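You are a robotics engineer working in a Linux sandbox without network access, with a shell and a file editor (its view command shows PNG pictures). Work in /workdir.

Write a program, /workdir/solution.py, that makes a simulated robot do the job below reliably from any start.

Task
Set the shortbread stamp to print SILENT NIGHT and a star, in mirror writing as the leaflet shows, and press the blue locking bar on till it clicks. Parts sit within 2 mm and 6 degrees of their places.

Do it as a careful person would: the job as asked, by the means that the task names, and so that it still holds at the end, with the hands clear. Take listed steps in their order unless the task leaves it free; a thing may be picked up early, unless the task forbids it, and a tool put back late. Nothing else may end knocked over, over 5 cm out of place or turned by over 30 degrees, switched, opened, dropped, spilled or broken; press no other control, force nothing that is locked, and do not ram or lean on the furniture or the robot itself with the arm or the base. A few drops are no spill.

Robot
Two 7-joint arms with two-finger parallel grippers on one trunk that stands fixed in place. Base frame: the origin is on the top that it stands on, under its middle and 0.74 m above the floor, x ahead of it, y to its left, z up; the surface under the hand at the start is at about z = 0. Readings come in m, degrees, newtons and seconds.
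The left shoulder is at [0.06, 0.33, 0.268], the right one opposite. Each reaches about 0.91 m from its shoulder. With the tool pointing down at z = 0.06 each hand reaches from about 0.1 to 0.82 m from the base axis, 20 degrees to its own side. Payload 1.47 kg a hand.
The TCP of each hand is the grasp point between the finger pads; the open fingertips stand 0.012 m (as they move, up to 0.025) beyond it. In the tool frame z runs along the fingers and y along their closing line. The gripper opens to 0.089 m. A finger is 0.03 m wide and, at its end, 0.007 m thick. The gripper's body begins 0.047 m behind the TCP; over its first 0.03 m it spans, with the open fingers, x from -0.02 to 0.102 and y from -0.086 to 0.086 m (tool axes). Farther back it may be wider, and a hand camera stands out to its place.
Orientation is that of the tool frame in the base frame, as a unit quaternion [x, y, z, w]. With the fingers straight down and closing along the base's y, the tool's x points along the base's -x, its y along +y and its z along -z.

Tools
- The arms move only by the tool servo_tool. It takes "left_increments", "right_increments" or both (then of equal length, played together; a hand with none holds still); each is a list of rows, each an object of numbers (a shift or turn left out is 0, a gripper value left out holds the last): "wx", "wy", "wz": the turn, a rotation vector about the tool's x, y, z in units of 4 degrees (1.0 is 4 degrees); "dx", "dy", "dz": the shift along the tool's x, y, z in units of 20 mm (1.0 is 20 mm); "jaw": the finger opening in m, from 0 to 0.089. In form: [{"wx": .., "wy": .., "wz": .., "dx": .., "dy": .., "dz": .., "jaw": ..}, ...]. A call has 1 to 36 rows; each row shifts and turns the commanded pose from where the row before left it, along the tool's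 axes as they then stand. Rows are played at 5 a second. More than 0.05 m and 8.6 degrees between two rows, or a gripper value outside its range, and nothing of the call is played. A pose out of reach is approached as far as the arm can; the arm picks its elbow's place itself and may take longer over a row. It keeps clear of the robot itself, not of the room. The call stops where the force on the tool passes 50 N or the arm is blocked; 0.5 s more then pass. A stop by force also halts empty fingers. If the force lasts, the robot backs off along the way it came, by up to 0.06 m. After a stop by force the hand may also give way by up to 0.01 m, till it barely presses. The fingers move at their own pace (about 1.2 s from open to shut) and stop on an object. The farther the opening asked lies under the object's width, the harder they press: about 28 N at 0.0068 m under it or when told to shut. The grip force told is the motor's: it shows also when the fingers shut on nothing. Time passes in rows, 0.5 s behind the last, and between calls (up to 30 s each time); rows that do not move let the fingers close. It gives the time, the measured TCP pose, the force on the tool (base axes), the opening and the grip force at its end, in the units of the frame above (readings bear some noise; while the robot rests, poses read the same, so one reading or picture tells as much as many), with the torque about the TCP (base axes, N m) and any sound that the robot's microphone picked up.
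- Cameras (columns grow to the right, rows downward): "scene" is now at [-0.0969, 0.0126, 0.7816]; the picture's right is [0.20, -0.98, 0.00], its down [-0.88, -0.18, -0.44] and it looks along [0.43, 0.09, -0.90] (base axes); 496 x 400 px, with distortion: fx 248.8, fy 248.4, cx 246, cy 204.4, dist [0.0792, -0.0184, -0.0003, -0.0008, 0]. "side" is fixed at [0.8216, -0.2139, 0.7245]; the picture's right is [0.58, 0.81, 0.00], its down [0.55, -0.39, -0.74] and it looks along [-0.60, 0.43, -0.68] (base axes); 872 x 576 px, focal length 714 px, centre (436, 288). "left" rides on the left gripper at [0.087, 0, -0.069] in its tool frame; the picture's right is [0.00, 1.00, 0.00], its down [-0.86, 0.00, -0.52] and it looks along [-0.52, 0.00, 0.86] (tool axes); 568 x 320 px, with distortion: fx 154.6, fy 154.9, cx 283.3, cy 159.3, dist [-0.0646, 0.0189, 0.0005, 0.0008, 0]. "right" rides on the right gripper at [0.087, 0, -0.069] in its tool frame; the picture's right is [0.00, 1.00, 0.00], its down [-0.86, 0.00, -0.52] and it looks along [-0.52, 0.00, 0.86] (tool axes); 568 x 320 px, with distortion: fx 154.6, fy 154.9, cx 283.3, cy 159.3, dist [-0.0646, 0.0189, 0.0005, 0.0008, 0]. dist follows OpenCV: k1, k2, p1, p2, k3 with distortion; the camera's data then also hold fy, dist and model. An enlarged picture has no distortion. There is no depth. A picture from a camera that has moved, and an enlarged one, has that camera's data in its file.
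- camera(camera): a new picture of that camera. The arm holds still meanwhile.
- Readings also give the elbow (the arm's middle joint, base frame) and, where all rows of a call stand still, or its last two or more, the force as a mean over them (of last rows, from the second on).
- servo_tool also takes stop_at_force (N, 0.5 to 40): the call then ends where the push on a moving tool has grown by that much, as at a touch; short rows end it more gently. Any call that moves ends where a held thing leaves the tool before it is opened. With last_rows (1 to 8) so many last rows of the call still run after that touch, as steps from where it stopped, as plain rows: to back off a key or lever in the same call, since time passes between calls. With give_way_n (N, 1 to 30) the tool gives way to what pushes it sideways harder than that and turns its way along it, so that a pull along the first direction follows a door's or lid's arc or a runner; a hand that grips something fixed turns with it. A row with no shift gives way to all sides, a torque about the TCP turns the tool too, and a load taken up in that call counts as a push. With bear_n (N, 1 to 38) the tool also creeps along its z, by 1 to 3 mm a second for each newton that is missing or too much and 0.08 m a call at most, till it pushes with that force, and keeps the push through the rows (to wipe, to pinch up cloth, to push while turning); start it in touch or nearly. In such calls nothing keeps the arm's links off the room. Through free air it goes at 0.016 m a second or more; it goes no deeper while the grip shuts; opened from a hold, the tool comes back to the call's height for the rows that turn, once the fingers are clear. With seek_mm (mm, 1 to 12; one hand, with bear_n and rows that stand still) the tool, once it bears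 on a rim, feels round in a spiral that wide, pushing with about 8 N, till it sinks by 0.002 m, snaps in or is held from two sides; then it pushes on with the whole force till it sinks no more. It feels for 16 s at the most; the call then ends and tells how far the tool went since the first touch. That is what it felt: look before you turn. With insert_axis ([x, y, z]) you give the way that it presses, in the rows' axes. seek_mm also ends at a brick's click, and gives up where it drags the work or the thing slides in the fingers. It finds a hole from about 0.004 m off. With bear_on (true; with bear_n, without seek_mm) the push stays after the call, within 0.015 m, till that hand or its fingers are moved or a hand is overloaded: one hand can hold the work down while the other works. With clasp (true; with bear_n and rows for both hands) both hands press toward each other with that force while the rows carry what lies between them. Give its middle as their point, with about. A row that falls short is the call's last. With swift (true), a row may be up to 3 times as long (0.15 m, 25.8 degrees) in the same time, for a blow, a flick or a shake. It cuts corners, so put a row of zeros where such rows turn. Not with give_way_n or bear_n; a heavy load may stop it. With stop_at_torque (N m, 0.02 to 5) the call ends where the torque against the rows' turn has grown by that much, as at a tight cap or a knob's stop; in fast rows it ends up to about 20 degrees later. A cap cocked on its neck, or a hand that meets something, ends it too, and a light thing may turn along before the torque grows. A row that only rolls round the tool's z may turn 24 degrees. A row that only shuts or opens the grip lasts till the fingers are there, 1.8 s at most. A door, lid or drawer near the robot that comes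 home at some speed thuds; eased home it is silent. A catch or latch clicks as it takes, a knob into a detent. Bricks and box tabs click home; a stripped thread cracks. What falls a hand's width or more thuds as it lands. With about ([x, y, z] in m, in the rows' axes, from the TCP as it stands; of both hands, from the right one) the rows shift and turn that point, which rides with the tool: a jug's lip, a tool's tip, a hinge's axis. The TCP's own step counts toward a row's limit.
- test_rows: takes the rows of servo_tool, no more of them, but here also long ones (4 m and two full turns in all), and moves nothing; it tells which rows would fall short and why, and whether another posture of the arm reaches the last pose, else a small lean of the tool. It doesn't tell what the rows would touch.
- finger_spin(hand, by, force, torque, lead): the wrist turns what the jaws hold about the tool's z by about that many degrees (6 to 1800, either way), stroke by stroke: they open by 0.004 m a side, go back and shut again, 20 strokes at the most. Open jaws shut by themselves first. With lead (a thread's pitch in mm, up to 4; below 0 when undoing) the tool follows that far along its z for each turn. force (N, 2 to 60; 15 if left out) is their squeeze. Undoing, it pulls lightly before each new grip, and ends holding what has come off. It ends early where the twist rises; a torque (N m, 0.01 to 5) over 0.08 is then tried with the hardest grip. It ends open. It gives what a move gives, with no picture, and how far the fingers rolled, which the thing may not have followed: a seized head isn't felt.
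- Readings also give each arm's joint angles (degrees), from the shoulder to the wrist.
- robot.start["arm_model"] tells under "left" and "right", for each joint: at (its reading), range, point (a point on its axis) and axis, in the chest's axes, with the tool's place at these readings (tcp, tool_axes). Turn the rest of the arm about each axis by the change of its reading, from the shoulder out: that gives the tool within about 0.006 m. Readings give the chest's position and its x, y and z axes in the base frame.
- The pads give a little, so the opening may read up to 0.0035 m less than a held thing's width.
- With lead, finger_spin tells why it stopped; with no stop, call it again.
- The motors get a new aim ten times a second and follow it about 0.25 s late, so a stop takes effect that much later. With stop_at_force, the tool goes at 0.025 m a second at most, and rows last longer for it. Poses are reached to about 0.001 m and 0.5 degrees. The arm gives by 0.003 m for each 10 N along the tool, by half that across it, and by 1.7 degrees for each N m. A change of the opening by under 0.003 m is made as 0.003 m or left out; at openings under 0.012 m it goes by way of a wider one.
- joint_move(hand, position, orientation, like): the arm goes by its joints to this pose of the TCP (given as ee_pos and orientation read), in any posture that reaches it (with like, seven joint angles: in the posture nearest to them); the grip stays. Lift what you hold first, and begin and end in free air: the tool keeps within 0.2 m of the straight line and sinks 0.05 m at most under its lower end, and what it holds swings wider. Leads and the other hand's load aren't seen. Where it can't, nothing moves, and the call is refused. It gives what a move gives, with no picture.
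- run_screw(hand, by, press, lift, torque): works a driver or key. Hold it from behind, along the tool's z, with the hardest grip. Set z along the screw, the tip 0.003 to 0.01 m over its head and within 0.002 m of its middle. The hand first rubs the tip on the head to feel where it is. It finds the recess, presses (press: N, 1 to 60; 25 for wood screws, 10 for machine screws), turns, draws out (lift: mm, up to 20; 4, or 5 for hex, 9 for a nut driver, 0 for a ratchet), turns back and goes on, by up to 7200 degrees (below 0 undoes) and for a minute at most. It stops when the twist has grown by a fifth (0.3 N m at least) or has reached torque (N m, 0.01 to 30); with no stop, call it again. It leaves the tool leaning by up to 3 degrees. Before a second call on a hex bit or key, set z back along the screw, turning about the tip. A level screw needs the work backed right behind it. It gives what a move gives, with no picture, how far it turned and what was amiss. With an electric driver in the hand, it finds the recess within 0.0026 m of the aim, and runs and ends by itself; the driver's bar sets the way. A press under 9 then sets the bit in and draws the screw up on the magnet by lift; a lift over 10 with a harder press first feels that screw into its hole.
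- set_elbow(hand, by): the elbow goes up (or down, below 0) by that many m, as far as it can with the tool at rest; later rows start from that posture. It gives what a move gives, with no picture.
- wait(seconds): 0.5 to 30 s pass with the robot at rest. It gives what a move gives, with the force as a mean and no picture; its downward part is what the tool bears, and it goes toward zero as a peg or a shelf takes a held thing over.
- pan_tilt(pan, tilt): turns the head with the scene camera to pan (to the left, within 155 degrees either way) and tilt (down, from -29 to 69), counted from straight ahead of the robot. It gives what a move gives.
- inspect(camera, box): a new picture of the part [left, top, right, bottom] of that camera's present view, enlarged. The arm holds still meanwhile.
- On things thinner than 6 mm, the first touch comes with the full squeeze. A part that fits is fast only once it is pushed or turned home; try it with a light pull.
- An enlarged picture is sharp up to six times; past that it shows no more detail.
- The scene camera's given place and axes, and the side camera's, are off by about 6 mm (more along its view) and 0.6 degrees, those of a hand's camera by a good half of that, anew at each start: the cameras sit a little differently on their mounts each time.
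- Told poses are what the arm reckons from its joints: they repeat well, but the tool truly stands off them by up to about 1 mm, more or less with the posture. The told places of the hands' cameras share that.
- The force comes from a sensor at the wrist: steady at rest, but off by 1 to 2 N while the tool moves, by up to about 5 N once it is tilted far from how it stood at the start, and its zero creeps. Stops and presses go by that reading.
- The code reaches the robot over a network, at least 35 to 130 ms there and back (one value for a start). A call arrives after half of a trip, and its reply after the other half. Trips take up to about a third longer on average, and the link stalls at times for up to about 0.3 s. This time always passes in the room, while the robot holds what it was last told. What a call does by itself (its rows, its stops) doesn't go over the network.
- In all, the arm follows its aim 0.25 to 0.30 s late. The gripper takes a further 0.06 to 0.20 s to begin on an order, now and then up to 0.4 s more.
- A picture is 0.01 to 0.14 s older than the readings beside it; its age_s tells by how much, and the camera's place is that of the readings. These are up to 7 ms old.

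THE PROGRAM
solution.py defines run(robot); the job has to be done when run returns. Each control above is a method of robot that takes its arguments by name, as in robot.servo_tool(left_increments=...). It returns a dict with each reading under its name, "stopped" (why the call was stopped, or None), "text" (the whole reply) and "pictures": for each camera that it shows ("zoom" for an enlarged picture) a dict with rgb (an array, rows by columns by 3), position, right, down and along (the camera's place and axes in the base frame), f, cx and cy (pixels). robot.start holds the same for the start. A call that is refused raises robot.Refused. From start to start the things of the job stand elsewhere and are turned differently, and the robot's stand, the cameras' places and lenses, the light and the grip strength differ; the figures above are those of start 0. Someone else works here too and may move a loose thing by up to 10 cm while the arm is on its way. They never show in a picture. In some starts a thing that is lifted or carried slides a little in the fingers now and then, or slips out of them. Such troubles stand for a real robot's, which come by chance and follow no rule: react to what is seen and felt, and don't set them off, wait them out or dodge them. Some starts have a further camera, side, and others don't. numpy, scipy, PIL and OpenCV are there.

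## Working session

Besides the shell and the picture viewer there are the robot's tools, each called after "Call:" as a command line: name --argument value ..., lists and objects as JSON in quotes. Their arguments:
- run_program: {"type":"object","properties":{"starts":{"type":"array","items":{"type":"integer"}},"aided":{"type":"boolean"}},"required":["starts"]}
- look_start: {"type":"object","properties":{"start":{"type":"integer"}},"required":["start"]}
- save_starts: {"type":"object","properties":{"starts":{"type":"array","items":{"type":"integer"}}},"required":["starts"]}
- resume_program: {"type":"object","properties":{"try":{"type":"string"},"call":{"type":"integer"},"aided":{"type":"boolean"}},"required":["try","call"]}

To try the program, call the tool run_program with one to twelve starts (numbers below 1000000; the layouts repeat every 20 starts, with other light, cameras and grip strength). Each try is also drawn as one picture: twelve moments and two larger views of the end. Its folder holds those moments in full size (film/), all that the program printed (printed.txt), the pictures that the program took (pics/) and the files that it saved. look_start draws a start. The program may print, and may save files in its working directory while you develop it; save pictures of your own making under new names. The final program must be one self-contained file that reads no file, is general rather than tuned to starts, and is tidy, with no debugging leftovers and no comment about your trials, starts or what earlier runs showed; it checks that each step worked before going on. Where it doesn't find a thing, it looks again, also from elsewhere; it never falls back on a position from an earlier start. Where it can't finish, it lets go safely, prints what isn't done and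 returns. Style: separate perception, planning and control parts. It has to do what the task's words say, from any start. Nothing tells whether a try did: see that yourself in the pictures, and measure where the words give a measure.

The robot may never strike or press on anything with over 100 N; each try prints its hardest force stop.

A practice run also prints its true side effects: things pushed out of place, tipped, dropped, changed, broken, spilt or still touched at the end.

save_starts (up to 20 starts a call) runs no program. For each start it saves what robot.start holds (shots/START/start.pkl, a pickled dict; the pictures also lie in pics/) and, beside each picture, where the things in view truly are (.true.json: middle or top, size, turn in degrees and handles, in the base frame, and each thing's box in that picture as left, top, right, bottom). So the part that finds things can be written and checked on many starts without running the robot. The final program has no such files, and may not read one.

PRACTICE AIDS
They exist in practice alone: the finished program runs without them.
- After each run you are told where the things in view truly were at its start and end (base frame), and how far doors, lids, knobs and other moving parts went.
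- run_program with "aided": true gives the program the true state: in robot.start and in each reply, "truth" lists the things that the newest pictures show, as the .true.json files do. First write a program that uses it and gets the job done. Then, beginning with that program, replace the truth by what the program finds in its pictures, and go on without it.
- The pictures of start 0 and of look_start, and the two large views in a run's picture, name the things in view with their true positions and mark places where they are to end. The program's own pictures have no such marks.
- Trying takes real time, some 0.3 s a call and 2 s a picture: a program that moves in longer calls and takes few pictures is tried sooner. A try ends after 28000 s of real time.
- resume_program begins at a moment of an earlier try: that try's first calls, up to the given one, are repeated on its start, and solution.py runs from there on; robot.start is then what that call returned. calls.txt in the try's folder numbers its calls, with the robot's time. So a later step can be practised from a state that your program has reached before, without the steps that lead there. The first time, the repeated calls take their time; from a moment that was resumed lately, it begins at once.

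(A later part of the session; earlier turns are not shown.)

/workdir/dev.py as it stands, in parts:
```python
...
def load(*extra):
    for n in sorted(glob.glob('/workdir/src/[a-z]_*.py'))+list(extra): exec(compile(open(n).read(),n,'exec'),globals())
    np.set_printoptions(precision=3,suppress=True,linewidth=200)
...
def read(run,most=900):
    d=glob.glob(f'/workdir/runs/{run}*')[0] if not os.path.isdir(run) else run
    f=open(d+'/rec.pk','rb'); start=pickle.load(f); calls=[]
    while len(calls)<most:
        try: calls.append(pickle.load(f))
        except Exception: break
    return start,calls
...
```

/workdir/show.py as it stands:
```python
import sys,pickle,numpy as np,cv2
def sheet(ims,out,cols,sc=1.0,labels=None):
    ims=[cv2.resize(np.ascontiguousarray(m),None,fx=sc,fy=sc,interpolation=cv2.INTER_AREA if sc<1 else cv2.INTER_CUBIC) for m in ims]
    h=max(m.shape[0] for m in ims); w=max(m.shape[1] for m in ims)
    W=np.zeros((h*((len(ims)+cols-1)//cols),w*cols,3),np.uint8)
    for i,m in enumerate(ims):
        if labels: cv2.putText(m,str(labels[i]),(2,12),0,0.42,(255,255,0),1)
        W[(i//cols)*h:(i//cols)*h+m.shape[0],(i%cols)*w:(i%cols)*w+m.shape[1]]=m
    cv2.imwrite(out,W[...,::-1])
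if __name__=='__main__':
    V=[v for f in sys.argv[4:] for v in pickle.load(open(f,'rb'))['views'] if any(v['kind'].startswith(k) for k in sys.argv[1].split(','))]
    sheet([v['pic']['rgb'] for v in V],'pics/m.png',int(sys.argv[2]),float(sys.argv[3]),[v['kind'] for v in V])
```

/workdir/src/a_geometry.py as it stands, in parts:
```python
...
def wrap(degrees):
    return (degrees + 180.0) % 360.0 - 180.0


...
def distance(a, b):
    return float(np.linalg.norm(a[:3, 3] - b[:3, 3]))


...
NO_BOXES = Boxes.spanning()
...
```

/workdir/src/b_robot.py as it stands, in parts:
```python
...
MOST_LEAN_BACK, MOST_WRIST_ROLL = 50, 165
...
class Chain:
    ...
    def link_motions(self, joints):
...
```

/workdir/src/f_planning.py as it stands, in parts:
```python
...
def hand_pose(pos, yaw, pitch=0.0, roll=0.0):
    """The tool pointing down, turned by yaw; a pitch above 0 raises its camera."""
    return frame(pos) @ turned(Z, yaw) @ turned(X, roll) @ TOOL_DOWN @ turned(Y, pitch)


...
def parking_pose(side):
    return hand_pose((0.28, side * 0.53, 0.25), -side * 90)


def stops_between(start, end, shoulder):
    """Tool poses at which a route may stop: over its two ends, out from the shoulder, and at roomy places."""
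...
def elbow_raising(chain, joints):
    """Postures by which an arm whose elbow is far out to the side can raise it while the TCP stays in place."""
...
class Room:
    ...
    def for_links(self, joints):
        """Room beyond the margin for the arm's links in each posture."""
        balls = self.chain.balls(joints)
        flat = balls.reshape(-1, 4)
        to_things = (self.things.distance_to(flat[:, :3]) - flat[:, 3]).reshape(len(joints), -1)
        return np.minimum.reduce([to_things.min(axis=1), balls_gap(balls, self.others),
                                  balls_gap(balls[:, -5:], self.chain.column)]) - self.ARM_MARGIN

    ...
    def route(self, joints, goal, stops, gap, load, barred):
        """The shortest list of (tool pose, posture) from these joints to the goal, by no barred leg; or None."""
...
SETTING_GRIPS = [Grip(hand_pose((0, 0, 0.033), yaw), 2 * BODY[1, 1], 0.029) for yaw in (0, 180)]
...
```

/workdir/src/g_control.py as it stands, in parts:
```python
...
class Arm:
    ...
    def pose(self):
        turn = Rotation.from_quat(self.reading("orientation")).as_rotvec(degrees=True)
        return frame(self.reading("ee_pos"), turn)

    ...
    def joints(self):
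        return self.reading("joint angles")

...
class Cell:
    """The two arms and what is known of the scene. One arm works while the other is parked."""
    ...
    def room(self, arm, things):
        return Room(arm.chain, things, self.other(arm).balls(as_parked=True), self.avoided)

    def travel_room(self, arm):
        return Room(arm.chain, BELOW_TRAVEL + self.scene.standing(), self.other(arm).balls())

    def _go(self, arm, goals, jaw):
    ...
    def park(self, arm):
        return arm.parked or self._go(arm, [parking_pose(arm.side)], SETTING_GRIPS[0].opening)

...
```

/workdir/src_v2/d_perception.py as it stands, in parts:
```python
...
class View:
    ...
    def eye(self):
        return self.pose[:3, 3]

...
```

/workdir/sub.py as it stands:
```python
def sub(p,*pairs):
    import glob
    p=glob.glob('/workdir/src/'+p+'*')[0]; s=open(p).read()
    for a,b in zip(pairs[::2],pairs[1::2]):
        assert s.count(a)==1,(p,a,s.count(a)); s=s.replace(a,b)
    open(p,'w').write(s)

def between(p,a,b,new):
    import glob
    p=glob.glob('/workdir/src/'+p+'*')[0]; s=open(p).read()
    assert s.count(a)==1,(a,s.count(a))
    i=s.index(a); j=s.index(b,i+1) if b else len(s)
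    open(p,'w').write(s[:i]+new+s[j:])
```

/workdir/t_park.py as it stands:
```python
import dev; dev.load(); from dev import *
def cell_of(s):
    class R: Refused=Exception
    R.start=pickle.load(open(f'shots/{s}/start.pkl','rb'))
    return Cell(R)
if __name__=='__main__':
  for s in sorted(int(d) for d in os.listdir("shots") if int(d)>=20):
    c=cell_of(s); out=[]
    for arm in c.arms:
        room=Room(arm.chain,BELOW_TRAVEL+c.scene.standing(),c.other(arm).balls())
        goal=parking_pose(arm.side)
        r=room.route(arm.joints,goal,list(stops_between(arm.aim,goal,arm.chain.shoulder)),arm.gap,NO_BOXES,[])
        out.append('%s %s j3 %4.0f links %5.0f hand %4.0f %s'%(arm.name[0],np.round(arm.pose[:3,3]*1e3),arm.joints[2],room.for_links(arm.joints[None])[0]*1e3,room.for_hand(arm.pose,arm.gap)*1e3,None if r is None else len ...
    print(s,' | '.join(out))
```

```bash
cd /workdir && cat sub.py && python3 - <<'E'
from sub import sub,between
between('b_','        free = [0, 1, 3, 4, 5, 6]\n',None,'''        joints, reached = self.solve(targets, joints, [0, 1, 3, 4, 5, 6])
        joints[:, 6] = wrap(joints[:, 6])
        return joints, reached & (joints[:, 1] > -MOST_LEAN_BACK) & (np.abs(joints[:, 6]) < MOST_WRIST_ROLL)

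    def solve(self, targets, joints, free):
        """Turns the free joints of these postures till they reach the tool poses; also says which do."""
        for _ in range(25):
            motions = self.link_motions(joints)
            tools = motions[:, 6] @ self.tool
            turn = Rotation.from_matrix(targets[:, :3, :3] @ tools[:, :3, :3].transpose(0, 2, 1))
            error = np.hstack([targets[:, :3, 3] - tools[:, :3, 3], 0.3 * turn.as_rotvec()])
            if np.abs(error).max() < 0.0005:
                break
            axes = (motions[:, :, :3, :3] @ self.axes[:, :, None])[..., 0]
            points = (motions[:, :, :3, :3] @ self.points[:, :, None])[..., 0] + motions[:, :, :3, 3]
            jac = np.concatenate([np.cross(axes, tools[:, None, :3, 3] - points), 0.3 * axes], 2)[:, free]
            step = np.linalg.solve(jac @ jac.transpose(0, 2, 1) + 2e-4 * np.eye(len(free)), jac @ error[:, :, None])
            step = np.degrees(step[..., 0])
            joints[:, free] += step / np.maximum(1, np.abs(step).max(axis=1, keepdims=True) / 25)
            joints[:, :6] = np.clip(joints[:, :6], self.limits[:6, 0] + 4, self.limits[:6, 1] - 4)
        return joints, np.abs(error).max(axis=1) < 0.002
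''')
sub('f_','''def balls_gap(a, b):''','''def elbow_raising(chain, joints):
    """Postures by which an arm whose elbow is far out to the side can raise it while the TCP stays in place."""
    place = chain.tools(joints[None])[0, :3, 3]
    upright = chain.postures([hand_pose(place, 180)])[0][0]
    steps = np.linspace(joints, upright, 2 + int(abs(joints[2]) / 30))[1:]
    tools = chain.tools(steps)
    tools[:, :3, 3] = place
    return chain.solve(tools, steps, list(range(7)))[0]


def balls_gap(a, b):''',
'''        poses = [goal, *stops]
        postures, usable = self.chain.postures(poses)
        usable &= self.for_links(postures) >= 0
''','''        postures, reached = self.chain.postures([goal, *stops])
        raising = elbow_raising(self.chain, joints)
        poses, postures = [goal, *stops, *self.chain.tools(raising)], np.vstack([postures, raising])
        usable = np.append(reached, [abs(joints[2]) > 30] * len(raising)) & (self.for_links(postures) >= 0)
''',
'''if not any(end is poses[k] and distance(start, place) < 0.015 for start, end in barred):''',
'''if not any(np.allclose(end, poses[k], atol=0.01) and distance(start, place) < 0.015 for start, end in barred):''')
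between('g_','    def park(self, arm):','    def park_both','''    def park(self, arm):
        return arm.parked or self._go(arm, [parking_pose(arm.side)], SETTING_GRIPS[0].opening)

''')
E
cat > t_esc.py <<'E'
import dev; dev.load(); from dev import *
from t_park import cell_of
def cell_run(run):
    class R: Refused=Exception
    R.start=read(run,0)[0]
    return Cell(R)
for c in (cell_of(21),cell_run('020_start25')):
    a=c.arms[0]; room=c.travel_room(a)
    print(a.joints,a.pose[:3,3])
    print(np.round(elbow_raising(a.chain,a.joints)))
    goal=parking_pose(a.side)
    r=room.route(a.joints,goal,list(stops_between(a.aim,goal,a.chain.shoulder)),a.gap,NO_BOXES,[])
    print(r and [(np.round(p[:3,3],3),np.round(j)) for p,j in r])
E
python3 t_esc.py; python3 t_park.py
```

```text
def sub(p,*pairs):
    import glob
    p=glob.glob('/workdir/src/'+p+'*')[0]; s=open(p).read()
    for a,b in zip(pairs[::2],pairs[1::2]):
        assert s.count(a)==1,(p,a,s.count(a)); s=s.replace(a,b)
    open(p,'w').write(s)

def between(p,a,b,new):
    import glob
    p=glob.glob('/workdir/src/'+p+'*')[0]; s=open(p).read()
    assert s.count(a)==1,(a,s.count(a))
    i=s.index(a); j=s.index(b,i+1) if b else len(s)
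    open(p,'w').write(s[:i]+new+s[j:])
[ -86.    45.2  107.8  109.9  -42.7   88.  -149.5] [ 0.513 -0.356  0.283]
[[ -65.   30.   82.   94.  -29.   99. -121.]
 [ -44.   20.   55.   90.  -21.  101.  -83.]
 [ -24.    8.   27.   98.  -10.   90.  -43.]
 [  -3.   -5.    0.  113.   -0.   72.   -3.]]
None
[ -84.5   32.2  101.3  112.4  -32.4   77.  -153.1] [ 0.522 -0.317  0.261]
[[ -64.   22.   78.  101.  -21.   86. -119.]
 [ -42.   14.   52.   98.  -15.   88.  -79.]
 [ -20.    6.   25.  104.   -8.   81.  -38.]
 [   2.   -3.    0.  114.    0.   68.    2.]]
None
20 r [463.   6. 320.] j3   10 links    -5 hand   44 2 | l [392. 398. 354.] j3   22 links    16 hand   44 1
21 r [ 513. -356.  284.] j3  108 links    24 hand   21 None | l [453.  95. 269.] j3    3 links    51 hand   44 1
22 r [ 423. -268.  292.] j3  -54 links    38 hand   44 1 | l [364. 144. 327.] j3  -24 links    52 hand   44 1
23 r [453. -96. 253.] j3    4 links    65 hand   44 2 | l [407. 221. 304.] j3  -47 links    37 hand   44 1
24 r [384. -77. 326.] j3   -5 links    37 hand   44 1 | l [397. 237. 331.] j3  -46 links    24 hand   44 1
26 r [ 377. -268.  312.] j3  -42 links    51 hand   44 1 | l [383.  81. 289.] j3    1 links    63 hand   44 1
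27 r [ 478. -357.  299.] j3   51 links    19 hand   44 1 | l [380.  98. 306.] j3  -11 links    53 hand   44 1
28 r [463.  -8. 302.] j3   12 links    12 hand   44 2 | l [403. 351. 283.] j3  -49 links    57 hand   44 1
30 r [ 426. -182.  263.] j3  -51 links    64 hand   44 1 | l [439. 147. 262.] j3  -13 links    65 hand   44 1
31 r [ 436. -156.  272.] j3  -51 links    51 hand   44 1 | l [373. 274. 358.] j3  -35 links    32 hand   44 1
32 r [ 437. -153.  261.] j3  -52 links    61 hand   44 1 | l [414. 206. 306.] j3  -16 links    31 hand   44 1
34 r [463.  13. 283.] j3   13 links    29 hand   44 2 | l [372. 368. 335.] j3   22 links    41 hand   44 1
35 r [ 446. -120.  259.] j3   -8 links    64 hand   44 2 | l [400. 233. 285.] j3  -17 links    56 hand   44 1
36 r [ 425. -182.  307.] j3  -49 links    26 hand   44 1 | l [358. 157. 320.] j3  -24 links    60 hand   44 1
37 r [ 403. -227.  308.] j3  -45 links    36 hand   44 1 | l [379. 101. 358.] j3   -6 links    26 hand   44 1
38 r [ 297. -652.  284.] j3   32 links   123 hand   44 1 | l [493.  75. 273.] j3   19 links    36 hand   34 2
39 r [ 364. -145.  354.] j3  -21 links    42 hand   44 1 | l [413. 210. 286.] j3  -16 links    50 hand   44 1
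45 r [ 419. -196.  307.] j3  -48 links    29 hand   44 1 | l [372. 119. 304.] j3  -22 links    59 hand   44 1
49 r [ 430. -409.  272.] j3   40 links    58 hand   44 1 | l [462. -27. 294.] j3   12 links    18 hand   44 2
53 r [460.  50. 266.] j3    6 links    45 hand   44 2 | l [391. 456. 313.] j3   11 links    40 hand   44 1
```

```bash
cd /workdir && cat src/c_parts.py
```

```text
# =============================================================================
# The parts: sizes, letters and the edges that they show
# =============================================================================

BOARD_TOP, PLATE_TOP = 0.010, 0.025
LINES = ("SILENT", "NIGHT*")
POCKET_PITCH, ROW_OFFSET, POCKET_DEPTH = 0.028, 0.036, 0.005
PEG_OFFSET, PEG_HEIGHT = 0.065, 0.012
HALF_TURN_ALIKE = "HINOS*"

# Centre lines of the letters in mm, in mirror writing as they are seen on the tiles.
STROKES = {
    "E": [[(-4.65, 5.9), (4.65, 5.9), (4.65, -5.9), (-4.65, -5.9)], [(4.65, 0), (-2.7, 0)]],
    "G": [[(-4.9, 3.55), (-2.9, 5.9), (2.45, 5.9), (4.9, 3.25), (4.9, -3.25), (2.45, -5.9),
           (-2.9, -5.9), (-4.9, -3.85), (-4.9, -0.6), (-1.1, -0.6)]],
    "H": [[(-4.9, 5.9), (-4.9, -5.9)], [(4.9, 5.9), (4.9, -5.9)], [(-4.9, 0), (4.9, 0)]],
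    "I": [[(0, 5.9), (0, -5.9)], [(-2.1, 5.9), (2.1, 5.9)], [(-2.1, -5.9), (2.1, -5.9)]],
    "J": [[(-4.25, 5.9), (-4.25, -3.0), (-1.85, -5.9), (2.05, -5.9), (4.2, -3.4)]],
    "L": [[(4.65, 5.9), (4.65, -5.9), (-4.65, -5.9)]],
    "N": [[(-4.9, 5.9), (-4.9, -5.9), (4.9, 5.9), (4.9, -5.9)]],
    "O": [[(-4.9, 3.25), (-2.45, 5.9), (2.45, 5.9), (4.9, 3.25), (4.9, -3.25), (2.45, -5.9),
           (-2.45, -5.9), (-4.9, -3.25), (-4.9, 3.25)]],
    "S": [[(-4.9, 3.65), (-2.9, 5.9), (2.9, 5.9), (4.9, 3.9), (4.9, 2.15), (2.9, 0), (-2.9, 0),
           (-4.9, -2.15), (-4.9, -3.9), (-2.9, -5.9), (2.9, -5.9), (4.9, -3.65)]],
    "T": [[(-4.85, 5.9), (4.85, 5.9)], [(0, 5.9), (0, -5.9)]],
    "Y": [[(-4.9, 5.9), (0, 0), (4.9, 5.9)], [(0, 0), (0, -5.9)]],
}
LETTERS = [*STROKES, "*"]


@dataclass
class Outline:
    """Sample points on the edges that a part shows in a picture, in the part's axes.

    An edge lies between the faces `top` and `side`. A dark edge is darker away from `side`,
    and its colour runs down the side by `relief`; the others are rounded by `relief`.
    """
    points: np.ndarray
    top: np.ndarray
    side: np.ndarray
    dark: np.ndarray
    relief: np.ndarray

    def __add__(self, other):
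        return Outline(*map(np.concatenate, zip(vars(self).values(), vars(other).values())))

    def __getitem__(self, keep):
        return Outline(*(values[keep] for values in vars(self).values()))

    def moved(self, by):
        return replace(self, points=self.points + by)


@dataclass
class Shape:
    """A part's edges and the boxes that it fills."""
    outline: Outline
    solid: Boxes


def in_glare(shape):
    """A shape whose dark faces shine, so that their edges may be steps either way."""
    edges = shape.outline
    return Shape(replace(edges, dark=np.zeros_like(edges.dark), relief=edges.relief * ~edges.dark), shape.solid)


def joined(items):
    first, *rest = items
    return sum(rest, first)


def edge(a, b, top, side, step, dark=False, relief=0.0, trim=1.2 * MM):
    length = np.linalg.norm(b - a)
    count = max(1, int(round((length - 2 * trim) / step)))
    part = (trim + (np.arange(count) + 0.5) / count * (length - 2 * trim)) / length
    ones = np.ones(count)
    return Outline(a + np.outer(part, b - a), np.outer(ones, top), np.outer(ones, side),
                   np.full(count, dark), relief * ones)


def rim(corners, level, step, **style):
    """The four level edges of a box at its low (0) or high (1) end."""
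    (x0, y0, _), (x1, y1, _) = corners
    z = corners[level][2]
    ring = np.array([(x0, y0, z), (x1, y0, z), (x1, y1, z), (x0, y1, z)])
    return joined([edge(ring[k], ring[(k + 1) % 4], Z if level else -Z, side, step, **style)
                   for k, side in enumerate((-Y, X, Y, -X))])


def uprights(corners, step, **style):
    return joined([edge(np.array([corners[i][0], corners[j][1], corners[0][2]]),
                        np.array([corners[i][0], corners[j][1], corners[1][2]]),
                        X * (2 * i - 1), Y * (2 * j - 1), step, **style)
                   for i in (0, 1) for j in (0, 1)])


FLANGE, BODY = block(21.9, 23.9, 0, 5.7), block(17.6, 18.6, 5.7, 18.9)
LETTER_LEVEL, LETTER_CAP, TILE_MIDDLE = 21.95 * MM, 0.6 * MM, 10 * MM * Z
LYING_TILT = 101
TILE_SOLID = Boxes.spanning(FLANGE, BODY, block(12, 14, 18.9, 22))


def stepped(base, top, step, relief, **base_style):
    """The shape of a small box that stands on a wide one."""
    edges = [rim(base, level, step, relief=relief, **base_style) for level in (0, 1)]
    edges += [uprights(base, step, relief=relief), uprights(top, step, relief=relief),
              rim(top[[0, 0]] * [(1, 1, 1), (-1, -1, 1)], 1, step), rim(top, 1, step, relief=relief)]
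    return Shape(joined(edges), Boxes.spanning(base, top))


BLANK_TILE = stepped(FLANGE, BODY, MM, 0.45 * MM)


def letter_mask(letter):
    """A letter as a picture of 20 px a mm with its middle at (200, 200); rows go along y."""
    def pixels(points):
        return np.round((np.array(points) * 20 + 200) * 16).astype(np.int32)

    mask = np.zeros((401, 401), np.uint8)
    if letter == "*":
        angle, radius = np.arange(16) * np.pi / 8, np.tile([7.4, 4.0], 8)
        points = np.column_stack([radius * np.cos(angle), radius * np.sin(angle)])
        return cv2.fillPoly(mask, [pixels(points)], 255, shift=4)
    return cv2.polylines(mask, [pixels(line) for line in STROKES[letter]], False, 255, 44, shift=4)


def letter_outline(letter):
    mask = letter_mask(letter)
    contours = cv2.findContours(mask, cv2.RETR_LIST, cv2.CHAIN_APPROX_NONE)[0]
    columns, rows = np.concatenate([contour[::14, 0] for contour in contours]).T
    down, right = np.gradient(cv2.GaussianBlur(mask.astype(np.float32), (0, 0), 3))
    ones = np.ones(len(rows))
    points = np.column_stack([(columns - 200) / 20 * MM, (rows - 200) / 20 * MM, LETTER_LEVEL * ones])
    outward = -unit(np.column_stack([right[rows, columns], down[rows, columns], 0 * ones]))
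    return Outline(points, np.outer(ones, Z), outward, ones > 0, LETTER_CAP * ones)


LETTER_OUTLINES = {letter: letter_outline(letter) for letter in LETTERS}
TILE_SHAPES = {None: BLANK_TILE, **{letter: Shape(BLANK_TILE.outline + outline, BLANK_TILE.solid)
                                    for letter, outline in LETTER_OUTLINES.items()}}


@dataclass(frozen=True)
class Slot:
    """A pocket of the plate. The plate's y axis points to its red stripe, beside the top row."""
    row: int
    column: int

    @property
    def letter(self):
        return LINES[self.row][::-1][self.column]

    @property
    def mouth(self):
        return np.array([(self.column - 2.5) * POCKET_PITCH, (1 - 2 * self.row) * ROW_OFFSET, 0])

    @property
    def seat(self):
        """The pose of a seated tile in the plate's axes."""
        return frame(self.mouth - POCKET_DEPTH * Z)

    @property
    def seats(self):
        """Every pose in which the tile prints right."""
        return [self.seat, self.seat @ turned(Z, 180)][:1 + (self.letter in HALF_TURN_ALIKE)]


SLOTS = [Slot(row, column) for row in range(2) for column in range(6)]
PEGS = [side * PEG_OFFSET * X for side in (-1, 1)]
STRIPE, STRIPE_MIDDLE = block(173.9, 5.85, 0, 0), 0.056 * Y
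PLATE_BODY = block(189.9, 123.9, -15, 0)
PLATE_SOLID = Boxes.spanning(PLATE_BODY, *[block(7, 7, 0, PEG_HEIGHT / MM) + peg for peg in PEGS])


def plate_shape(filled=()):
    """The plate with the rims of its open pockets; the tiles in the others only hide things."""
    edges = [rim(PLATE_BODY, 1, 4 * MM, trim=7 * MM),
             rim(STRIPE + STRIPE_MIDDLE, 1, 3 * MM, dark=True)]
    edges += [rim(block(22.9, 24.85, 0, 0) + slot.mouth, 1, 3 * MM, dark=True)
              for slot in SLOTS if slot not in filled]
    return Shape(joined(edges), joined([PLATE_SOLID] + [TILE_SOLID.at(slot.seat) for slot in filled]))


BLADE, HANDLE = block(163.8, 50.8, 0, 3.7), block(79.5, 11.5, 3.7, 13.4)
BAR = stepped(BLADE, HANDLE, 3 * MM, 0.4 * MM, trim=4 * MM)
BLADE_TOP = rim(BLADE, 1, MM, relief=0.4 * MM, trim=4 * MM)
BAR.outline += joined([BLADE_TOP[BLADE_TOP.side[:, 0] != 0]]
                      + [rim(block(7.9, 7.9, 3.7, 3.7) + peg, 1, MM, dark=True) for peg in PEGS])
BAR_SEATS = [frame((FLANGE[1, 2] - POCKET_DEPTH) * Z) @ turned(Z, turn) for turn in (0, 180)]


@dataclass(eq=False)
class Tile:
    """A loose tile: the pose of the middle of its foot, and its letter if that can be seen."""
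    pose: np.ndarray
    letter: str = None

    @property
    def middle(self):
        return apply(self.pose, TILE_MIDDLE)

    @property
    def upright(self):
        return tilt_of(self.pose) < 1


TABLE = Boxes.spanning(((-1, -1, -0.1), (1, 1, 0)))
OVERHEAD_SHELF = Boxes.spanning(((0.455, -1, 0.615), (1, 1, 1.3)))
BACK_OF_THE_TABLE = Boxes.spanning(((0.65, -1, 0), (1, 1, 1.3)))
BEYOND_THE_WORK = Boxes.spanning(((0.44, -1, 0), (1, 1, 0.17)), ((0.55, -1, 0), (1, 1, 0.28)))


@dataclass
class Scene:
    """What is known about the things on the table."""
    plate: np.ndarray = None
    bar: np.ndarray = None
    board: Boxes = field(default_factory=Boxes.spanning)
    leaflet: Boxes = field(default_factory=lambda: BEYOND_THE_WORK)
    clutter: Boxes = field(default_factory=Boxes.spanning)
    tiles: list = field(default_factory=list)
    filled: set = field(default_factory=set)
    locked: bool = False

    def open_slots(self):
        return [slot for slot in SLOTS if slot not in self.filled]

    def is_clear(self, slot, but):
        """Whether no other loose tile lies in the way of this slot."""
        shaft = Boxes.spanning(block(24, 26, 0, 45)).at(self.plate @ slot.seat)
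        return all(shaft.gap_to(TILE_SOLID.at(tile.pose)) > 0 for tile in self.tiles if tile is not but)

    def stamp(self):
        return plate_shape(self.filled).solid.at(self.plate)

    def standing(self, but=None):
        """All that stands on the table or the board, but for one tile or the bar."""
        solids = [OVERHEAD_SHELF, BACK_OF_THE_TABLE, self.leaflet, self.clutter]
        solids += [TILE_SOLID.at(tile.pose) for tile in self.tiles if tile is not but]
        solids += [] if self.plate is None else [self.stamp()]
        solids += [] if self.bar is None or self.bar is but else [BAR.solid.at(self.bar)]
        return joined(solids)

    def solids(self, but=None):
        return TABLE + self.board + self.standing(but)

    def level_under(self, point):
        """The height of the surface that bears a thing whose middle is at this point."""
        for solid, top in ((Boxes.spanning(PLATE_BODY).at(self.plate), PLATE_TOP), (self.board, BOARD_TOP)):
            if solid.distance_to(np.array([[*point[:2], top]]))[0] < 1.5 * MM:
                return top
        return 0.0
```

```bash
cd /workdir && cat src/d_perception.py
```

```text
# =============================================================================
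# Perception: pictures and model fitting
# =============================================================================

PIXEL_CENTRE = 0.5


class View:
    """An undistorted picture with its camera's pose."""

    def __init__(self, picture, mount_error=np.eye(4), white=1.0):
        self.rgb = (picture["rgb"] / white).astype(np.float32)
        self.f = float(picture["f"])
        self.centre = np.array([picture["cx"], picture["cy"]], float) - PIXEL_CENTRE
        axes = Rotation.from_matrix(np.column_stack([picture[k] for k in ("right", "down", "along")]))
        self.told = frame(picture["position"], axes.as_rotvec(degrees=True))
        self.pose = self.told @ mount_error
        self.smooth = cv2.GaussianBlur(self.rgb, (0, 0), 0.8)
        self.blockers = NO_BOXES

    @property
    def eye(self):
        return self.pose[:3, 3]

    def shifted(self, by):
        view = copy.copy(self)
        view.pose = shifted(self.pose, by)
        return view

    def project(self, points):
        seen = (points - self.eye) @ self.pose[:3, :3]
        return self.centre + self.f * seen[..., :2] / np.maximum(seen[..., 2:], 1e-6)

    def depth_in(self, pixels):
        """How far pixels lie inside the picture's border."""
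        return np.minimum(pixels, np.array(self.rgb.shape[1::-1]) - 1 - pixels).min(axis=-1)

    def sample(self, pixels):
        return cv2.remap(self.smooth, pixels.astype(np.float32), None, cv2.INTER_LINEAR,
                         borderMode=cv2.BORDER_REPLICATE)

    def scale_at(self, point):
        """Pixels per metre at this point of the room."""
        return self.f / ((point - self.eye) @ self.pose[:3, 2])


def slide_to_level(eye, points, level):
    """Where the lines from the eye through the points meet a level plane."""
    rays = points - eye
    return eye + rays * (level - eye[2]) / np.minimum(rays[..., 2:], -1e-3)


class Patch:
    """A rectangle in the x-y plane of a pose, redrawn from pictures taken at one place."""

    def __init__(self, views, pose, half_sizes, step):
        self.pose, self.step, self.eye = pose, step, views[0].eye
        self.middle = np.round(np.array(half_sizes) / step).astype(int)
        x, y = np.meshgrid(*(np.arange(-n, n + 1) * step for n in self.middle))
        self.points = apply(pose, np.dstack([x, y, 0 * x]))
        self.rgb = np.zeros(self.points.shape, np.float32)
        deepest = np.full(x.shape, -np.inf)
        for view in views:
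            pixels = view.project(self.points)
            depth = view.depth_in(pixels)
            self.rgb[depth > deepest] = view.sample(pixels)[depth > deepest]
            deepest = np.maximum(deepest, depth)
        self.seen = deepest >= 0

    def point_at(self, pixel):
        return apply(self.pose, [*(np.asarray(pixel) - self.middle) * self.step, 0])

    def covered_by(self, boxes):
        """The mask of the pixels that these boxes cover."""
        mask, local = np.zeros(self.seen.shape, np.uint8), inverse(self.pose)
        for corners in apply(local, boxes.corners()).reshape(-1, 8, 3):
            pixels = slide_to_level(apply(local, self.eye), corners, 0)[:, :2] / self.step + self.middle
            cv2.fillConvexPoly(mask, cv2.convexHull(np.round(pixels).astype(np.int32)), 1)
        return mask > 0

    def tints(self):
        """Green over red and blue over red, as logarithms."""
        red, green, blue = np.log(cv2.GaussianBlur(self.rgb, (0, 0), 0.8) + 6).transpose(2, 0, 1)
        return green - red, blue - red


def visible_edges(view, shape, pose):
    """The edge samples that a view shows: outline, room points, pixels and picture normals."""
    outline, eye = shape.outline, apply(inverse(pose), view.eye)
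    sight = unit(eye - outline.points)
    on_top, on_side = (sight * outline.top).sum(1), (sight * outline.side).sum(1)
    tangent, bisector = np.cross(outline.top, outline.side), outline.top + outline.side
    across = unit(np.cross(tangent, sight))
    across *= np.sign((across * np.where(outline.dark[:, None], outline.side, bisector)).sum(1))[:, None]
    crest = np.where(((on_top > 0) & (on_side > 0))[:, None], unit(bisector), across)
    shift = np.where(outline.dark[:, None], -outline.top * (on_side > 0)[:, None], crest - bisector)
    local = outline.points + outline.relief[:, None] * shift
    points = apply(pose, local)
    pixels = view.project(points)
    keep = np.where(outline.dark, on_top > 0.2, np.maximum(on_top, on_side) > 0) & (view.depth_in(pixels) >= 2)
    keep &= ~shape.solid.grown(-0.15 * MM).hide(eye, outline.points) & ~view.blockers.hide(view.eye, points)
    points, pixels = points[keep], pixels[keep]
    ahead = unit(view.project(points + MM * tangent[keep] @ pose[:3, :3].T) - pixels)
    normals = np.column_stack([-ahead[:, 1], ahead[:, 0]])
    outward = view.project(points + MM * across[keep] @ pose[:3, :3].T) - pixels
    return outline[keep], points, pixels, normals * np.sign((normals * outward).sum(1))[:, None]


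def nearest_steps(view, pixels, normals, dark, reach):
    """For each sample, the offset in pixels of the nearest clear step in colour, and its clearness."""
    along = np.arange(-np.ceil(reach) - 2, np.ceil(reach) + 2.5, 0.5)
    line = pixels[:, None] + along[:, None] * normals[:, None]
    beside = 1.5 * normals[:, None, ::-1] * (1, -1)
    profile = (view.sample(line - beside) + view.sample(line) + view.sample(line + beside)) / 3
    slope = (profile[:, 2:] - profile[:, :-2]) / (profile.mean(axis=(1, 2))[:, None, None] + 25)
    strength = np.where(dark[:, None], slope.mean(axis=2), np.sqrt((slope ** 2).mean(axis=2)))
    before, here, after = strength[:, :-2], strength[:, 1:-1], strength[:, 2:]
    along = along[2:-2]
    merit = np.where((here >= before) & (here > after) & (here > 0), here, 0) * np.exp(-2 * (along / reach) ** 2)
    best = (np.arange(len(pixels)), merit.argmax(axis=1))
    bend = np.minimum(before[best] - 2 * here[best] + after[best], -1e-9)
    offset = along[best[1]] + 0.25 * np.clip((before[best] - after[best]) / bend, -1, 1)
    peak = np.where(merit[best] > 0, here[best], 0)
    return offset, peak ** 2 / (peak ** 2 + 0.02 ** 2)


@dataclass
class Fit:
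    """A fitted pose, the share of its visible edges that the pictures confirm, and their number."""
    pose: np.ndarray
    support: float
    samples: int

    @property
    def merit(self):
        return (self.support - 0.35) * self.samples


FREE = (1, 1, 1, 90, 90, 90)
RESTING = (1, 1, 1e-6, 1e-3, 1e-3, 90)
AS_SEEN = (1, 1, MM, 0.3, 0.3, 90)
ROUGHLY_LEVEL = (1, 1, 4 * MM, 0.6, 0.6, 90)
SLIPPED = (MM, MM, 1e-6, 1e-3, 1e-3, 1e-3)
NEARLY_KNOWN = (0.3 * MM, 0.3 * MM, 0.5 * MM, 0.5, 0.5, 0.5)


def best_fit(fits):
    return max(fits, key=lambda fit: fit.merit, default=None)


def fit_outline(views, shape, pose, reach, give=RESTING, axes=np.eye(3)):
    """Moves a part's pose till its outline lies on the edges in the pictures.

    reach is how far off (m) the edges may be at first; give is how far the pose may be
    expected to be off, in m along and in degrees about the given axes.
    """
    stiffness = np.append(1 / np.concatenate([give[:3], np.radians(give[3:])]) ** 2, 1 / 0.5 ** 2)
    total, support, samples = np.zeros(7), 0.0, 0
    for narrowing in (1, 1, 0.7, 0.5, 0.35, 0.25, 0.15, 0.1, 0.1):
        rows, misses, weights, confirmed = [], [], [], []
        for view in views:
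            seen, points, pixels, normals = visible_edges(view, shape, pose)
            if not len(points):
                continue
            scale = view.scale_at(pose[:3, 3])
            width = max(2.0, reach * narrowing * scale)
            offset, clear = nearest_steps(view, pixels, normals, seen.dark, width)
            offset = offset - total[6] * seen.dark
            ray = (points - view.eye) @ view.pose[:3, :3]
            pull = np.column_stack([normals, -(normals * ray[:, :2]).sum(1) / ray[:, 2]])
            pull = (pull * view.f / ray[:, 2:]) @ view.pose[:3, :3].T
            rows.append(np.column_stack([pull @ axes, np.cross(points - pose[:3, 3], pull) @ axes, seen.dark]))
            misses.append(offset)
            weights.append(clear / (1 + (offset / (0.35 * width)) ** 2) ** 2 / (0.6 * width) ** 2)
            confirmed.append(clear * np.exp(-0.5 * (offset / max(1.0, 0.3 * MM * scale)) ** 2))
        if not rows:
            break
        rows, misses, weights, confirmed = map(np.concatenate, (rows, misses, weights, confirmed))
        step = np.linalg.solve(rows.T @ (weights[:, None] * rows) + np.diag(stiffness),
                               rows.T @ (weights * misses) - stiffness * total)
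        total += step
        pose = frame(pose[:3, 3] + axes @ step[:3], np.degrees(axes @ step[3:6])) @ shifted(pose, -pose[:3, 3])
        support, samples = float(confirmed.mean()), len(confirmed)
    return Fit(pose, support, samples)


def fit_mount(sightings, plate):
    """The camera's error on its mount and the plate's pose, from sightings of the plate.

    Each sighting is the told camera pose and the plate's pose in the camera's axes.
    """
    probes = np.array([slot.mouth for slot in SLOTS])

    def unpack(p):
        return frame(p[:3] * MM, p[3:6]), frame([*p[6:8] * MM, 0]) @ plate @ turned(Z, p[8])

    def misses(p):
        error, pose = unpack(p)
        return np.concatenate([apply(told @ error @ seen, probes) - apply(pose, probes)
                               for told, seen in sightings]).ravel() / MM

    solution = least_squares(lambda p: np.append(misses(p), 0.02 * p[:6]), np.zeros(9),
                             loss="soft_l1", f_scale=0.5).x
    return *unpack(solution), np.sqrt(np.mean(misses(solution) ** 2)) * MM
```

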